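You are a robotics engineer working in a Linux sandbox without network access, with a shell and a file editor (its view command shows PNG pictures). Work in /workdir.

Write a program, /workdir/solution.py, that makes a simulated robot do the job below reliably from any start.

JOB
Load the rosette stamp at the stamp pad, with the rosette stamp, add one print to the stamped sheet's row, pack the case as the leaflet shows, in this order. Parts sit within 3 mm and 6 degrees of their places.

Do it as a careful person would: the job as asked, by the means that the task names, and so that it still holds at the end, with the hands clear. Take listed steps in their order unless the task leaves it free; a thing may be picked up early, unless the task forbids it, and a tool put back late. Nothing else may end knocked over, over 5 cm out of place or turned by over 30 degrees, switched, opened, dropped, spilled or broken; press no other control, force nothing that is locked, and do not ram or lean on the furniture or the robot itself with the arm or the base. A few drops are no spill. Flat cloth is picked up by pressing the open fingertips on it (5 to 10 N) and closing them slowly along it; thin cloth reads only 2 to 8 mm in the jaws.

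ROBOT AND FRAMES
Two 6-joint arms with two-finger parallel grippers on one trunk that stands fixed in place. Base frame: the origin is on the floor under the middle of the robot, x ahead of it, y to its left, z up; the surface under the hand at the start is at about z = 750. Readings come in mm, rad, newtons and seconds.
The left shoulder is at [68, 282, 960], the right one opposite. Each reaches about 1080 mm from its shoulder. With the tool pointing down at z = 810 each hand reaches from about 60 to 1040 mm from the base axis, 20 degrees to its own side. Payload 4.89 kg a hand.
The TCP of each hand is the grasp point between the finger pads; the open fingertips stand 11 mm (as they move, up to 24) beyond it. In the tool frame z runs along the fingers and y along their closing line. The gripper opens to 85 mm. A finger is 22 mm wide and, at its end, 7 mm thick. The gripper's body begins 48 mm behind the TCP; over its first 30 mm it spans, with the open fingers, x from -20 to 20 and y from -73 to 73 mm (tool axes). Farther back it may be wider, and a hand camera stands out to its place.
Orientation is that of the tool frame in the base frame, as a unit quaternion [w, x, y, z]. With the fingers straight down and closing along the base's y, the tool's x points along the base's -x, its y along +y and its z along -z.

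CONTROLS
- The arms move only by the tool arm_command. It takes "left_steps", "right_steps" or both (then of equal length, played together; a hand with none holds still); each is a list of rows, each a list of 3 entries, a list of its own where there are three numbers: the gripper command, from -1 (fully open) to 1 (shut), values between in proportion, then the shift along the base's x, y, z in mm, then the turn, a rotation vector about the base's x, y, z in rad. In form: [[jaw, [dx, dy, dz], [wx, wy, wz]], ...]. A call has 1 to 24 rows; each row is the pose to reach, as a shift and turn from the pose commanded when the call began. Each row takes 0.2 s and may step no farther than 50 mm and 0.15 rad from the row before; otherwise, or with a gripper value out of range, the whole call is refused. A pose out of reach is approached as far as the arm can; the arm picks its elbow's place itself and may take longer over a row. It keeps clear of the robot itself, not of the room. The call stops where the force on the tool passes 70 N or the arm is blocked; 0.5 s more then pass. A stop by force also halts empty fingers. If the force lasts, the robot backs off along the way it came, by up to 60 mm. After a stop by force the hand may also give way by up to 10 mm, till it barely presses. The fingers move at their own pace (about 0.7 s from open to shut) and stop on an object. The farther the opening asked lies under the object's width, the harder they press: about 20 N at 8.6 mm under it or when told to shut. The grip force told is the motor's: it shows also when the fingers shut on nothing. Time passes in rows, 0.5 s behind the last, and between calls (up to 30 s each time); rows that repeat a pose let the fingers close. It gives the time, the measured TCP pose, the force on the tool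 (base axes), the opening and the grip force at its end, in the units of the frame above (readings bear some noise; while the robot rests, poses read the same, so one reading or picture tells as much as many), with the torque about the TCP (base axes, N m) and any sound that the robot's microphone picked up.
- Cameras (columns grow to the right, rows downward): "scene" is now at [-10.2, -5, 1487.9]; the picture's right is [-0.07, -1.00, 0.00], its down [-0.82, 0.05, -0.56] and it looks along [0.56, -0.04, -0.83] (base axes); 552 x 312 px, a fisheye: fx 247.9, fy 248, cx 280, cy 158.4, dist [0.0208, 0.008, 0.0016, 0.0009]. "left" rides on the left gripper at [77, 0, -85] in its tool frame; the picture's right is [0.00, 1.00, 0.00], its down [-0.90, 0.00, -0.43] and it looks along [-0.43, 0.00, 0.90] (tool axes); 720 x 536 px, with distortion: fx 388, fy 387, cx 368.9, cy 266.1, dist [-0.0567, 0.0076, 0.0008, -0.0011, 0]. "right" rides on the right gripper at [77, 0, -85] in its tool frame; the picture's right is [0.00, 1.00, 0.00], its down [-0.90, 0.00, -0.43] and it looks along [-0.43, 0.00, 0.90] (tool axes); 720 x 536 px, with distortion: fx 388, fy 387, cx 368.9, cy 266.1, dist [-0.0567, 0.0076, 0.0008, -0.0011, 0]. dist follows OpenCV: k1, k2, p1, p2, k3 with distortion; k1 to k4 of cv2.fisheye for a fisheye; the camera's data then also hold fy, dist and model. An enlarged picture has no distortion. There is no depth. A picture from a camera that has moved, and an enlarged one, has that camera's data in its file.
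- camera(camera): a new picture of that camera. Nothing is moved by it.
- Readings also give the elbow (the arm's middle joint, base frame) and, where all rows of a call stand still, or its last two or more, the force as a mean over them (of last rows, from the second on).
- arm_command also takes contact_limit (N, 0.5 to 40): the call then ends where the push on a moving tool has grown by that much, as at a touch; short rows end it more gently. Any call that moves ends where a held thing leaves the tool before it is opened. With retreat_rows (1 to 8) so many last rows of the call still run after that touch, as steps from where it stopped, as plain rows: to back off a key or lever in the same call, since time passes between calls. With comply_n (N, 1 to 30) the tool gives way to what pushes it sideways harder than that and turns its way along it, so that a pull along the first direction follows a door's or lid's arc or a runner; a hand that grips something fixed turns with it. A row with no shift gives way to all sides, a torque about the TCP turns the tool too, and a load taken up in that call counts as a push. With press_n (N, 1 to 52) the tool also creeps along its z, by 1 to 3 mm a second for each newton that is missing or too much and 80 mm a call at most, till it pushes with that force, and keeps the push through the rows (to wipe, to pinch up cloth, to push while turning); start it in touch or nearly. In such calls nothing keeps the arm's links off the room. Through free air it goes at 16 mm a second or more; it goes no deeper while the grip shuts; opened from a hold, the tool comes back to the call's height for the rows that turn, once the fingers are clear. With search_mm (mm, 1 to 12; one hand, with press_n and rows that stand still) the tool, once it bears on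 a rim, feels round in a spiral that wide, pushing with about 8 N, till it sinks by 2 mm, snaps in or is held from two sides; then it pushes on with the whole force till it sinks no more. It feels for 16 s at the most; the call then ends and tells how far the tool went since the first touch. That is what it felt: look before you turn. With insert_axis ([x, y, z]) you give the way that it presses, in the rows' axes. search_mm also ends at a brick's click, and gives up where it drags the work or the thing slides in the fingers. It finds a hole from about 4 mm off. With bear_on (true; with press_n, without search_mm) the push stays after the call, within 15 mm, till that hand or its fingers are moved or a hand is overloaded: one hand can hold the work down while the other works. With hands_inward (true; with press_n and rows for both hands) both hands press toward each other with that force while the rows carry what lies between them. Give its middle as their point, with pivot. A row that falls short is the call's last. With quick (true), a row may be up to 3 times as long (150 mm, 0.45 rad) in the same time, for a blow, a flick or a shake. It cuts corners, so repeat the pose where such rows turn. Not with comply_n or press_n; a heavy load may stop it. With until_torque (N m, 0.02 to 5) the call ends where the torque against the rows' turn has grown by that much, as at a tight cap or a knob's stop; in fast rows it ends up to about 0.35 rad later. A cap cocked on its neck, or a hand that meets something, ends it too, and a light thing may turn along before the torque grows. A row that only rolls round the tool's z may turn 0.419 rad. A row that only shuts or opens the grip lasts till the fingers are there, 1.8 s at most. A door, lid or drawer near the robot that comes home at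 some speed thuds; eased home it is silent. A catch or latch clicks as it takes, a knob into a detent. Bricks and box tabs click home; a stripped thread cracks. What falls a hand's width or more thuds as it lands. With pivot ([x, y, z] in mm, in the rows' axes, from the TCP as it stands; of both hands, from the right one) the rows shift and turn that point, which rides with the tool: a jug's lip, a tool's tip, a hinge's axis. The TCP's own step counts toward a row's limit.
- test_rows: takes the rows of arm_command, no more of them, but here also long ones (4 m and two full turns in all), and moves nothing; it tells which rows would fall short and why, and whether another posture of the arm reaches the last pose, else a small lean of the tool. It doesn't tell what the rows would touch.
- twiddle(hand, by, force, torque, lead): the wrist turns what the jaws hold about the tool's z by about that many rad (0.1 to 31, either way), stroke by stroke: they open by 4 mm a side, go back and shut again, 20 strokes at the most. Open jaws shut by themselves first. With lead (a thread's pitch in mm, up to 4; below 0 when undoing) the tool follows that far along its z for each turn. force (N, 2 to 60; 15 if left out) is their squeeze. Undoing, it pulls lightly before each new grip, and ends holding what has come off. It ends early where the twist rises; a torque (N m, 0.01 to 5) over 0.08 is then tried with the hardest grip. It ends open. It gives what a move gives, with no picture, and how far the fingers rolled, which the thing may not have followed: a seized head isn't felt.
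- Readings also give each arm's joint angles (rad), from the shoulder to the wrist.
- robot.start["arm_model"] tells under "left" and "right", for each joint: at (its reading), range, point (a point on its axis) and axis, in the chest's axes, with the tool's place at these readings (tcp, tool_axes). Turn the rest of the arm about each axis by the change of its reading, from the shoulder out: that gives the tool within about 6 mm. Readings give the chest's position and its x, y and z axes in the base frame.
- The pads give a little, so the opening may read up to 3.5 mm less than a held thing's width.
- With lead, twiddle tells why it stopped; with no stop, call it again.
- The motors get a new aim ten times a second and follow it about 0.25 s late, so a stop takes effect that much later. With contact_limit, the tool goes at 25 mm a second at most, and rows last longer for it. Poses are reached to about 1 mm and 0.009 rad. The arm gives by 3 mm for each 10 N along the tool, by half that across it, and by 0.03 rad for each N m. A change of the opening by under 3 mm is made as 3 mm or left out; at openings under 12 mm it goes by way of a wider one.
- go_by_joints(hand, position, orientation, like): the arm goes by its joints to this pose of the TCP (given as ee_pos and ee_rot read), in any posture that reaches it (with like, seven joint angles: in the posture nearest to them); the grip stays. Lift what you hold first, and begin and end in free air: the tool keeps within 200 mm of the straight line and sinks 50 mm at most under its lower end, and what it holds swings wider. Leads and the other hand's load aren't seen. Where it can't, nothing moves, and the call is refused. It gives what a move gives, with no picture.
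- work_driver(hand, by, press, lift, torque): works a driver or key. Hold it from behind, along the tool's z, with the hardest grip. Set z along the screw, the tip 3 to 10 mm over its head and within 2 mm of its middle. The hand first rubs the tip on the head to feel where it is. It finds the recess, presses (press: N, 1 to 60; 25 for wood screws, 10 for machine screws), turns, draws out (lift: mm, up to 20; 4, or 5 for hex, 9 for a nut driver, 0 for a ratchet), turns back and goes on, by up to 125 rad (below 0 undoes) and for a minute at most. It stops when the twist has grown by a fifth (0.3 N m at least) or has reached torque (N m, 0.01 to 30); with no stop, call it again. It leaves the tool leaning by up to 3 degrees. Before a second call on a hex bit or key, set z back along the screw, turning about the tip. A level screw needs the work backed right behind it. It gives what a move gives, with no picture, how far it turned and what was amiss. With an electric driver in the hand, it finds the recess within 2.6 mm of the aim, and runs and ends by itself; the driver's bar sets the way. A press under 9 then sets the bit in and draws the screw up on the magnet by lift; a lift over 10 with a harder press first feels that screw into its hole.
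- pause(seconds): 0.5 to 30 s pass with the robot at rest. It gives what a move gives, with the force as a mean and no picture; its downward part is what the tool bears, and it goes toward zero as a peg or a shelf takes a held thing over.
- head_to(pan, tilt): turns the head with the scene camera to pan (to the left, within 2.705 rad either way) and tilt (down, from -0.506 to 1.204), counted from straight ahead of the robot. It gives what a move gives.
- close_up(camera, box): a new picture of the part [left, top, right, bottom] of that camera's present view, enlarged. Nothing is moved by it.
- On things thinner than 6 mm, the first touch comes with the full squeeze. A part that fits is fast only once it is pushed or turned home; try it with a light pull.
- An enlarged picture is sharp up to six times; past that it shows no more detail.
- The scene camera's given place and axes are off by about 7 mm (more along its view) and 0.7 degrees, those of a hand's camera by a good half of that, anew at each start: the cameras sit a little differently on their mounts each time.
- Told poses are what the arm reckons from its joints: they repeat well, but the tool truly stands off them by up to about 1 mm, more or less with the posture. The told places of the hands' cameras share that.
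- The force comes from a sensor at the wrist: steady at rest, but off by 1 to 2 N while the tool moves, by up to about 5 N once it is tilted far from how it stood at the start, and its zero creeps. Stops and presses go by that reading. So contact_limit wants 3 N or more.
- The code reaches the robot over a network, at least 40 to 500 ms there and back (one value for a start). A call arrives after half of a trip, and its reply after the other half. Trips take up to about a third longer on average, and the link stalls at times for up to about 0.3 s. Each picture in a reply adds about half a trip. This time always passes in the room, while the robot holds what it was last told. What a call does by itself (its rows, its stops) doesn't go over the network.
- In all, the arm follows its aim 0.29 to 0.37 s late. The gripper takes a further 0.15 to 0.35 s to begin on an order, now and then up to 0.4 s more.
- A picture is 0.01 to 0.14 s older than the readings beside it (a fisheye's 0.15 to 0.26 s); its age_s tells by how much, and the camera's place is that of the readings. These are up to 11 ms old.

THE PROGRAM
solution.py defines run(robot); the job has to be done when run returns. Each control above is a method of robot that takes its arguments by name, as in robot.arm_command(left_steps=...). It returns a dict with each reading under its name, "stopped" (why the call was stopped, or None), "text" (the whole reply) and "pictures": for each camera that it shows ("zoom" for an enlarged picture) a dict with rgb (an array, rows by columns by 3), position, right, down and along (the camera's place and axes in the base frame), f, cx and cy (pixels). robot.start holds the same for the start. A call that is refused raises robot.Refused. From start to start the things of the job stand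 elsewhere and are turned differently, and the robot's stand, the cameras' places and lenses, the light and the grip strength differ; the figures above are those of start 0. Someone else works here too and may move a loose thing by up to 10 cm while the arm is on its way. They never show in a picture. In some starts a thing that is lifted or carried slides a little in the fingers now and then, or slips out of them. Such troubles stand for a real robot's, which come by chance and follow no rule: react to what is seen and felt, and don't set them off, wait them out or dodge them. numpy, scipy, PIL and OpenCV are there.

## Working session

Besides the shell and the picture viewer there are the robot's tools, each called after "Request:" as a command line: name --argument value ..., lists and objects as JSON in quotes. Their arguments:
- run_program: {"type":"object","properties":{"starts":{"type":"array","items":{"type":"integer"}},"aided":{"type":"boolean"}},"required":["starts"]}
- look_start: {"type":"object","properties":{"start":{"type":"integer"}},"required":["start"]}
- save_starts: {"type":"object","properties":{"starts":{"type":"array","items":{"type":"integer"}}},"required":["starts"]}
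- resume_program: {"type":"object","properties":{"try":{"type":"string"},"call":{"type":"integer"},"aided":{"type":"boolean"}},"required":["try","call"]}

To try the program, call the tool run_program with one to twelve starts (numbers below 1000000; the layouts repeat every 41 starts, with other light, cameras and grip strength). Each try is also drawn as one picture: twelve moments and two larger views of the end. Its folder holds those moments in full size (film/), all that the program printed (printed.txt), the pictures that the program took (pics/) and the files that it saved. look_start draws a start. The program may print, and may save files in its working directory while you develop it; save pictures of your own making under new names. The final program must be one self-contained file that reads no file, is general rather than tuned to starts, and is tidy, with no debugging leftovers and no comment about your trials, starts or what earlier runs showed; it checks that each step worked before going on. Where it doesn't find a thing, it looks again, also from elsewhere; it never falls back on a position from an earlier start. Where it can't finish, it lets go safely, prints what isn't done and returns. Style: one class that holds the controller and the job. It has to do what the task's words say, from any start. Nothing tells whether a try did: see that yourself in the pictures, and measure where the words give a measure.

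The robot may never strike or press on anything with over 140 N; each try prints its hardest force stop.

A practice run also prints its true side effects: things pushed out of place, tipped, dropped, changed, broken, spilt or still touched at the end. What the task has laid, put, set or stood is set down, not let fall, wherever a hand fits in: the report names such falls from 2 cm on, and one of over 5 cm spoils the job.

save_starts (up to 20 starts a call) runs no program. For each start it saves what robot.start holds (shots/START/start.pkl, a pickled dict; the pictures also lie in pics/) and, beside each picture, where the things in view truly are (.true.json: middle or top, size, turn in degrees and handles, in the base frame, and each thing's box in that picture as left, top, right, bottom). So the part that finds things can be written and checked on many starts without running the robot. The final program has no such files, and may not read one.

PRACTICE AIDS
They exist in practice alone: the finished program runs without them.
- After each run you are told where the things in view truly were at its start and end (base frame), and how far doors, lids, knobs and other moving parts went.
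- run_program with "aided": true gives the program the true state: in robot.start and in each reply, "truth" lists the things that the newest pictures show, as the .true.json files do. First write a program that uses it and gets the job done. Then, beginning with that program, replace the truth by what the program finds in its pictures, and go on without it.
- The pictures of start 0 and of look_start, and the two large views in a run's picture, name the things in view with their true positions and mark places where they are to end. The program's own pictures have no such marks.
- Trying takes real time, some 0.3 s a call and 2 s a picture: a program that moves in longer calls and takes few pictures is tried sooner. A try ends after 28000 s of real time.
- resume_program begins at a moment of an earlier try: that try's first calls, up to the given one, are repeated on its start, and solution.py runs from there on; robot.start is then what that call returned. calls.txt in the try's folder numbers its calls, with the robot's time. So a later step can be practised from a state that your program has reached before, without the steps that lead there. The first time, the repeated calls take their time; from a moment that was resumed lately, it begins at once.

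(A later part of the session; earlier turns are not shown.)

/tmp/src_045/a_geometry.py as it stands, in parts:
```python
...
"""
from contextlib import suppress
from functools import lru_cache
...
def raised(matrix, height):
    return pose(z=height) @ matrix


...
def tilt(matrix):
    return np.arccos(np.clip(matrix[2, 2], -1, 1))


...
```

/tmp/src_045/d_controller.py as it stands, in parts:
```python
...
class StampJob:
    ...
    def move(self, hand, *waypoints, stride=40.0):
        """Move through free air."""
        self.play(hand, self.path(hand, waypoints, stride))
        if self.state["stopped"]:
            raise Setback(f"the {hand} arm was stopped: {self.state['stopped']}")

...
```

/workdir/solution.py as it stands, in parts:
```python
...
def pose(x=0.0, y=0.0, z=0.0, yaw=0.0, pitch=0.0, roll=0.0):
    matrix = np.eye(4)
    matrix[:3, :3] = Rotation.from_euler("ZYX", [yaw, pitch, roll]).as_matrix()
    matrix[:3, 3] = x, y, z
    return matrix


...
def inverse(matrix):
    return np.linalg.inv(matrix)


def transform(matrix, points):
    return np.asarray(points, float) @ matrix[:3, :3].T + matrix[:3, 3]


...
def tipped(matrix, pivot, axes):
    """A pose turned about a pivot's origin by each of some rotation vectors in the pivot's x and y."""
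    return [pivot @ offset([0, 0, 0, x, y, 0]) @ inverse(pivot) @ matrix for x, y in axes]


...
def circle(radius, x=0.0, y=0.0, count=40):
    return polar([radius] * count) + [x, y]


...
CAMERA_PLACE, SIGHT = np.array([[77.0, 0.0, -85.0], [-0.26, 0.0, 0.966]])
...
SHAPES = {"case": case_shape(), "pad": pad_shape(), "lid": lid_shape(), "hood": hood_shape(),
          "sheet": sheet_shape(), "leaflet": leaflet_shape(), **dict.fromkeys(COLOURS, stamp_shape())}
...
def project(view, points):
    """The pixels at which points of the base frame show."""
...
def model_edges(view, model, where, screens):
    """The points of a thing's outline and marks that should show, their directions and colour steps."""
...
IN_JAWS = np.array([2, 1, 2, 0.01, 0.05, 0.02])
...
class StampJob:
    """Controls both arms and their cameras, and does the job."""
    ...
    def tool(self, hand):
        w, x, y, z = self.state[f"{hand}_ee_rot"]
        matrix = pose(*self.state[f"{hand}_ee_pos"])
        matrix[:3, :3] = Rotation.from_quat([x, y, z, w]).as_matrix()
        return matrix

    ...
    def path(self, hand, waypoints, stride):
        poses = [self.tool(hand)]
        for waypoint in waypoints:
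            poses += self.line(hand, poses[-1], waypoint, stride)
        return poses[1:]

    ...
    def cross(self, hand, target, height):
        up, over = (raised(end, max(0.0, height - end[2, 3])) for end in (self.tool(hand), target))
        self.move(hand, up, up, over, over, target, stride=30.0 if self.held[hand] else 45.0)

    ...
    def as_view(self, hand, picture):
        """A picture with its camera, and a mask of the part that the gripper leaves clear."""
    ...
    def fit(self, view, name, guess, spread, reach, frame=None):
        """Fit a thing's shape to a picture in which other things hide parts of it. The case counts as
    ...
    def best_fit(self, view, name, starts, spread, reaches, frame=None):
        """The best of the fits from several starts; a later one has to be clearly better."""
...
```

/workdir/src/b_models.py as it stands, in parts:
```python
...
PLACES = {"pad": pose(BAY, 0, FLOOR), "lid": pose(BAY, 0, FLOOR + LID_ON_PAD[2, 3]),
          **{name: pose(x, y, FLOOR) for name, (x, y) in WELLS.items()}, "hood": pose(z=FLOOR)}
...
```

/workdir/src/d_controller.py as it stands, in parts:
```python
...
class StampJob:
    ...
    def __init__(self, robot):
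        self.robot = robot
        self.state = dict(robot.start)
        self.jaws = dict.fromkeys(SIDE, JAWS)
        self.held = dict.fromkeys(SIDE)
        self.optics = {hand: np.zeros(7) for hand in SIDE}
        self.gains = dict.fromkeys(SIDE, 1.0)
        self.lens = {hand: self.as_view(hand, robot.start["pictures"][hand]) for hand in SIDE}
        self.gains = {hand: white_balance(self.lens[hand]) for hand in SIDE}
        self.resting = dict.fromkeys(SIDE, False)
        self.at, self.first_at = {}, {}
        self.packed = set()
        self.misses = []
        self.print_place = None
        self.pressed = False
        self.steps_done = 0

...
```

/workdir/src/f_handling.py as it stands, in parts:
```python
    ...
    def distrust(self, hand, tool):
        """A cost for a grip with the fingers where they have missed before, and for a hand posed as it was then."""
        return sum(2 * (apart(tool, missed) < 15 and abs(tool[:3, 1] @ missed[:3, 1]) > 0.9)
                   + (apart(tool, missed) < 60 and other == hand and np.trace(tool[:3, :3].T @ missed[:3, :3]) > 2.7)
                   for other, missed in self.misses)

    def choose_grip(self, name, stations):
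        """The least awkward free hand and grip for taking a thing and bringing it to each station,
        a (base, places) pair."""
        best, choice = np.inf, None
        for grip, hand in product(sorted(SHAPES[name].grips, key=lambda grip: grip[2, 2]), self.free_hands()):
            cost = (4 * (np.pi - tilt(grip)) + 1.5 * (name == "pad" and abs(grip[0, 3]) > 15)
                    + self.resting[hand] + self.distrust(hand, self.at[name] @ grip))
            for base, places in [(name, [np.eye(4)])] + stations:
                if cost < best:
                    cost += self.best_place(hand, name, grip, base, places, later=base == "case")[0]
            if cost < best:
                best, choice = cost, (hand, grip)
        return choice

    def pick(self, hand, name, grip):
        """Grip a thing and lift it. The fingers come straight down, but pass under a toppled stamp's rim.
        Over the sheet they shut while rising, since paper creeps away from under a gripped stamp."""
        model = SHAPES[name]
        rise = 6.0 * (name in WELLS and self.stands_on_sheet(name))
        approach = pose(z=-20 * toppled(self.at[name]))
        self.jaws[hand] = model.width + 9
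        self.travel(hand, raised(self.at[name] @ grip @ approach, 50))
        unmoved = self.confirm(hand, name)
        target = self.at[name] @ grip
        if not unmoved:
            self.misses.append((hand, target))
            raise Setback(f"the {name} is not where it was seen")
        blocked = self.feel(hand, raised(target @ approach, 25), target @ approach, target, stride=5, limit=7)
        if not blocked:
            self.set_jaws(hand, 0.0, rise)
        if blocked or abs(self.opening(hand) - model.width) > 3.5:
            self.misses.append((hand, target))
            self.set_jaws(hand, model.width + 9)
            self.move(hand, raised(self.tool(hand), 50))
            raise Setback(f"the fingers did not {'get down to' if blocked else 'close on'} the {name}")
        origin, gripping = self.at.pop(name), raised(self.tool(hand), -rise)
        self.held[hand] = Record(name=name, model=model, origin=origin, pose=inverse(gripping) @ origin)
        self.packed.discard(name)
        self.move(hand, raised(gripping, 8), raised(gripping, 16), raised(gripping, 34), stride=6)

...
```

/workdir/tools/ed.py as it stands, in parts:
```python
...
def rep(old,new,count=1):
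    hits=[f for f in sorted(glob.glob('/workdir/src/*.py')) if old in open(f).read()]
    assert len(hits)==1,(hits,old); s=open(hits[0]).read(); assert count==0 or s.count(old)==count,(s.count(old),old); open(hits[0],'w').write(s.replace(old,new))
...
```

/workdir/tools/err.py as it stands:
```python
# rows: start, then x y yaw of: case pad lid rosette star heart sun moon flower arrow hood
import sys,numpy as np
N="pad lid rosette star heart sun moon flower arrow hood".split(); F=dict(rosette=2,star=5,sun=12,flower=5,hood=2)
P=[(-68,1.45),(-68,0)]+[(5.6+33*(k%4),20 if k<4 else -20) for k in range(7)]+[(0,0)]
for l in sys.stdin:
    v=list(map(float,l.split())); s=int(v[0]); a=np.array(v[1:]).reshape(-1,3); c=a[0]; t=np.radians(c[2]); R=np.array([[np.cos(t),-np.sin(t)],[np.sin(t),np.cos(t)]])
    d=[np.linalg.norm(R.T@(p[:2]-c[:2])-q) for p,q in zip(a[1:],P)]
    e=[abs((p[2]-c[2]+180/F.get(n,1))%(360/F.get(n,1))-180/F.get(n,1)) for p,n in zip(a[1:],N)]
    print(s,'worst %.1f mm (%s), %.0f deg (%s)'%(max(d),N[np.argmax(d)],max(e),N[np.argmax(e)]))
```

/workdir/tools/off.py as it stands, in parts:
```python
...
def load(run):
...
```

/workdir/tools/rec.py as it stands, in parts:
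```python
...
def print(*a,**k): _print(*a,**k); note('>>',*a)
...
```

```bash
cd /workdir; ls runs/047_start1055/pics | grep png | sed 's/.png//' | awk -F_ '$1>115 && $1<150' | tr '\n' ' '; cat > /tmp/o.py <<'E'
import sys,json,pickle,numpy as np,cv2
sys.path.insert(0,'/workdir')
from solution import *
class R:
    Refused=Exception
    start=pickle.load(open('/workdir/shots/0/start.pkl','rb'))
f=sys.argv[1]; c=json.load(open(f[:-4]+'.json')); c['rgb']=cv2.imread(f)[...,::-1]
j=StampJob(R()); j.gains['left']=1.0
down,along=np.array(c['down']),np.array(c['along']); a=np.arctan2(.43,.9)
z=along*np.cos(a)-down*np.sin(a); y=np.array(c['right']); Rm=Rotation.from_matrix(np.c_[np.cross(y,z),y,z])
q=Rm.as_quat(); j.state['left_ee_rot']=[q[3],*q[:3]]; j.state['left_ee_pos']=np.array(c['position'])-Rm.apply(CAMERA_PLACE); j.state['left_opening']=63.2
v=j.as_view('left',c); tool=j.tool('left')
grip=[g for g in SHAPES['lid'].grips if abs(g[0,3]+51.5)<.1 and g[1,1]>.99][0]
guess=tool@inverse(grip); pads=tool@pose(z=15)
starts=tipped(guess,pads,[(0,p) for p in (0,-.12,.12,-.24,.24)])
for s in starts:
    for reach in (1.5,4,8):
        w,k=j.fit(v,'lid',s,2*IN_JAWS,reach,pads); e=inverse(guess)@w
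        print(e[:3,3].round(1),round(k,2),end=' | ')
    print()
w,k=j.best_fit(v,'lid',starts,2*IN_JAWS,(1.5,4,8),pads)
im=cv2.resize(np.clip(cv2.imread(f)*1.3,0,255).astype('u1'),None,fx=1.5,fy=1.5)
for m,col in((guess,(0,255,0)),(w,(0,0,255))):
    P=model_edges(v,SHAPES['lid'],m,[])[0]
    for p in project(v,transform(m,P) if np.abs(P).max()<100 else P): cv2.circle(im,tuple((p*1.5).astype(int)),1,col,-1)
im[cv2.resize(v.clear,None,fx=1.5,fy=1.5)<.5]//=2
cv2.imwrite('/tmp/m.png',im)
E
f=$(ls runs/047_start1055/pics/*_zoom.png | awk -F/ '{split($4,a,"_"); if (a[1]>130) print}' | head -1); echo $f; python3 /tmp/o.py $f
```

```text
117_zoom 121_right 122_zoom 126_zoom 128_zoom 134_left 135_zoom 142_left 143_zoom runs/047_start1055/pics/135_zoom.png
[-0.8  1.4  1.2] 0.0 | [-1.6  2.6 -3.7] 0.84 | [-1.6  2.6 -3.7] 0.84 | 
[1.1 0.1 6.1] 0.0 | [1.8 0.  6.3] 0.4 | [-1.5  2.6 -3.7] 0.84 | 
[ 0.2  2.7 -3.7] 0.0 | [-1.7  2.6 -3.7] 0.84 | [-1.7  2.6 -3.7] 0.84 | 
[ 1.5  0.2 11.9] 0.27 | [-0.3 -1.4 15.4] 0.31 | [-0.3 -1.4 15.4] 0.3 | 
[ -4.5   1.2 -11.7] 0.25 | [-1.8  2.6 -3.8] 0.85 | [-1.9  2.6 -3.8] 0.85 | 
```

View /tmp/m.png

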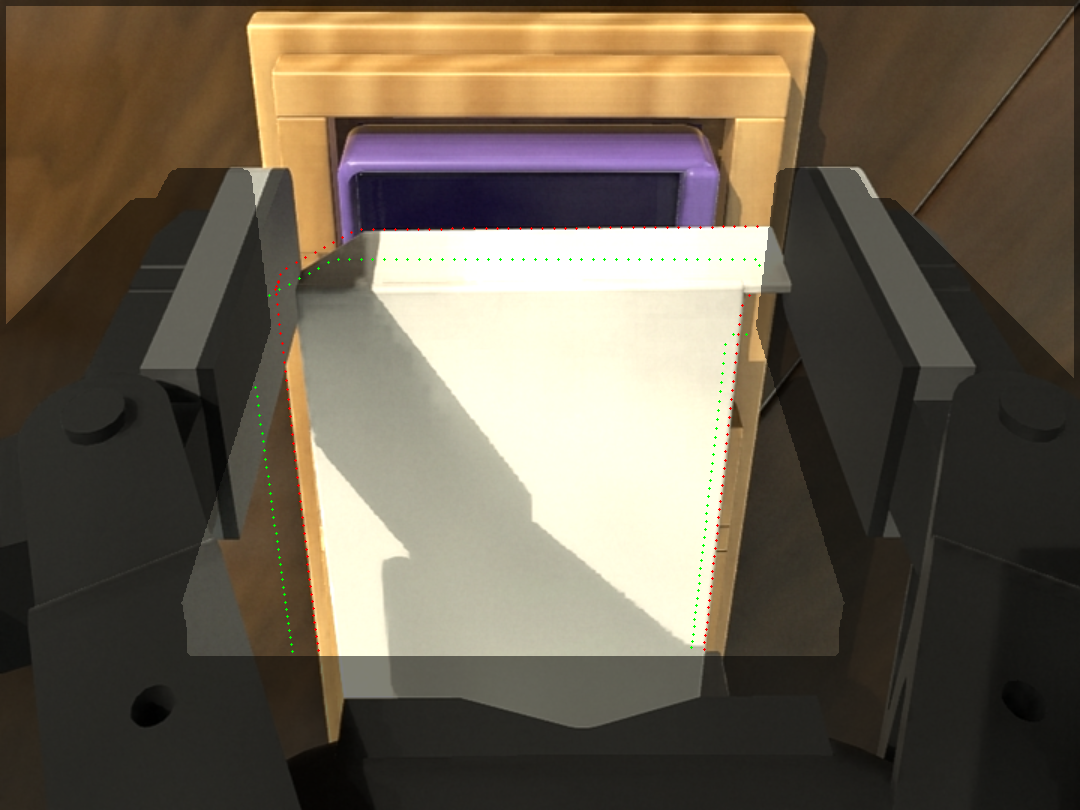

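```bash
cd /workdir && sed -n 1,22p src/a_geometry.py; cat > /tmp/e.py <<'E'
from ed import *
rep('''from contextlib import''','''from collections import Counter
from contextlib import''')
rep('''        self.misses = []
''','''        self.misses, self.uses = [], Counter()
''')
rep('''    def choose_grip(self, name, stations):
''','''    def drawback(self, hand, name, grip):
        """A cost for a grip that leans, holds the pad off its middle, points the lid away from the camera
        or has been used again and again."""
        lopsided = name == "pad" and abs(grip[0, 3]) > 15
        half_hidden = name == "lid" and inverse(grip)[0, 3] < 0
        repeats = self.uses[hand, name, grip.tobytes()] // 2
        return 4 * (np.pi - tilt(grip)) + 1.5 * lopsided + 2 * half_hidden + 1.5 * repeats

    def choose_grip(self, name, stations):
''')
rep('''            cost = (4 * (np.pi - tilt(grip)) + 1.5 * (name == "pad" and abs(grip[0, 3]) > 15)
                    + self.resting[hand] + self.distrust(hand, self.at[name] @ grip))
''','''            cost = self.drawback(hand, name, grip) + self.resting[hand] + self.distrust(hand, self.at[name] @ grip)
''')
rep('''        self.packed.discard(name)
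        self.move(hand, raised(gripping, 8)''','''        self.uses[hand, name, grip.tobytes()] += 1
        self.packed.discard(name)
        self.move(hand, raised(gripping, 8)''')
E
cd tools && PYTHONPATH=. python3 /tmp/e.py; cd .. && tools/build.sh && python3 tools/lint.py; cat > /tmp/g2.py <<'E'
import sys; sys.path.insert(0,'/tmp'); from g import *
for args in (((559,-348,-65),(582,89,-23),(730,-338,-95)),((445,-333,49),(450,90,49),(627,-348,-90)),((638,-201,-98),(600,240,-98),(785,-212,-93))):
    j=job(*args); j.resting['right']=True; st=("case",[PLACES['lid']]); o=[]
    for k in range(10):
        h,g=j.choose_grip('lid',[st]); j.uses[h,'lid',g.tobytes()]+=1
        o.append('%s %+.0f/%s'%(h[0],g[0,3],'cam' if inverse(g)[0,3]>0 else 'away'))
    print(o)
E
python3 /tmp/g2.py; rm -rf /tmp/src_048; cp -r src /tmp/src_048
```

```text
"""Ink the rosette stamp, add a print to the sheet's row and pack the stamp case.

Lengths are in mm and angles in rad. A pose is a 4 x 4 matrix. The frame of a thing lies under
its middle, with x along its length and z up. Things are found by their colours in the hand
cameras' pictures and then measured by fitting their shapes to the edges seen there.
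"""
from contextlib import suppress
from functools import lru_cache
from itertools import chain, cycle, product
from types import SimpleNamespace as Record

import cv2
import numpy as np
from scipy.ndimage import gaussian_filter1d
from scipy.spatial import ConvexHull
from scipy.spatial.transform import Rotation


# ---------------------------------------------------------------- poses and shapes

def pose(x=0.0, y=0.0, z=0.0, yaw=0.0, pitch=0.0, roll=0.0):
    matrix = np.eye(4)
1505 solution.py
unused __init__
1505 lines
['l +47/cam', 'l +47/cam', 'l +52/cam', 'l +52/cam', 'r +52/cam', 'r +52/cam', 'l +42/cam', 'l +42/cam', 'l -52/away', 'l -52/away']
['l +52/cam', 'l +52/cam', 'r +52/cam', 'r +52/cam', 'l -52/cam', 'l -52/cam', 'l -47/cam', 'l -47/cam', 'l +47/cam', 'l +47/cam']
['l +52/cam', 'l +52/cam', 'l -52/cam', 'l -52/cam', 'l +47/cam', 'l +47/cam', 'l -47/cam', 'l -47/cam', 'l +52/cam', 'l +52/cam']
```

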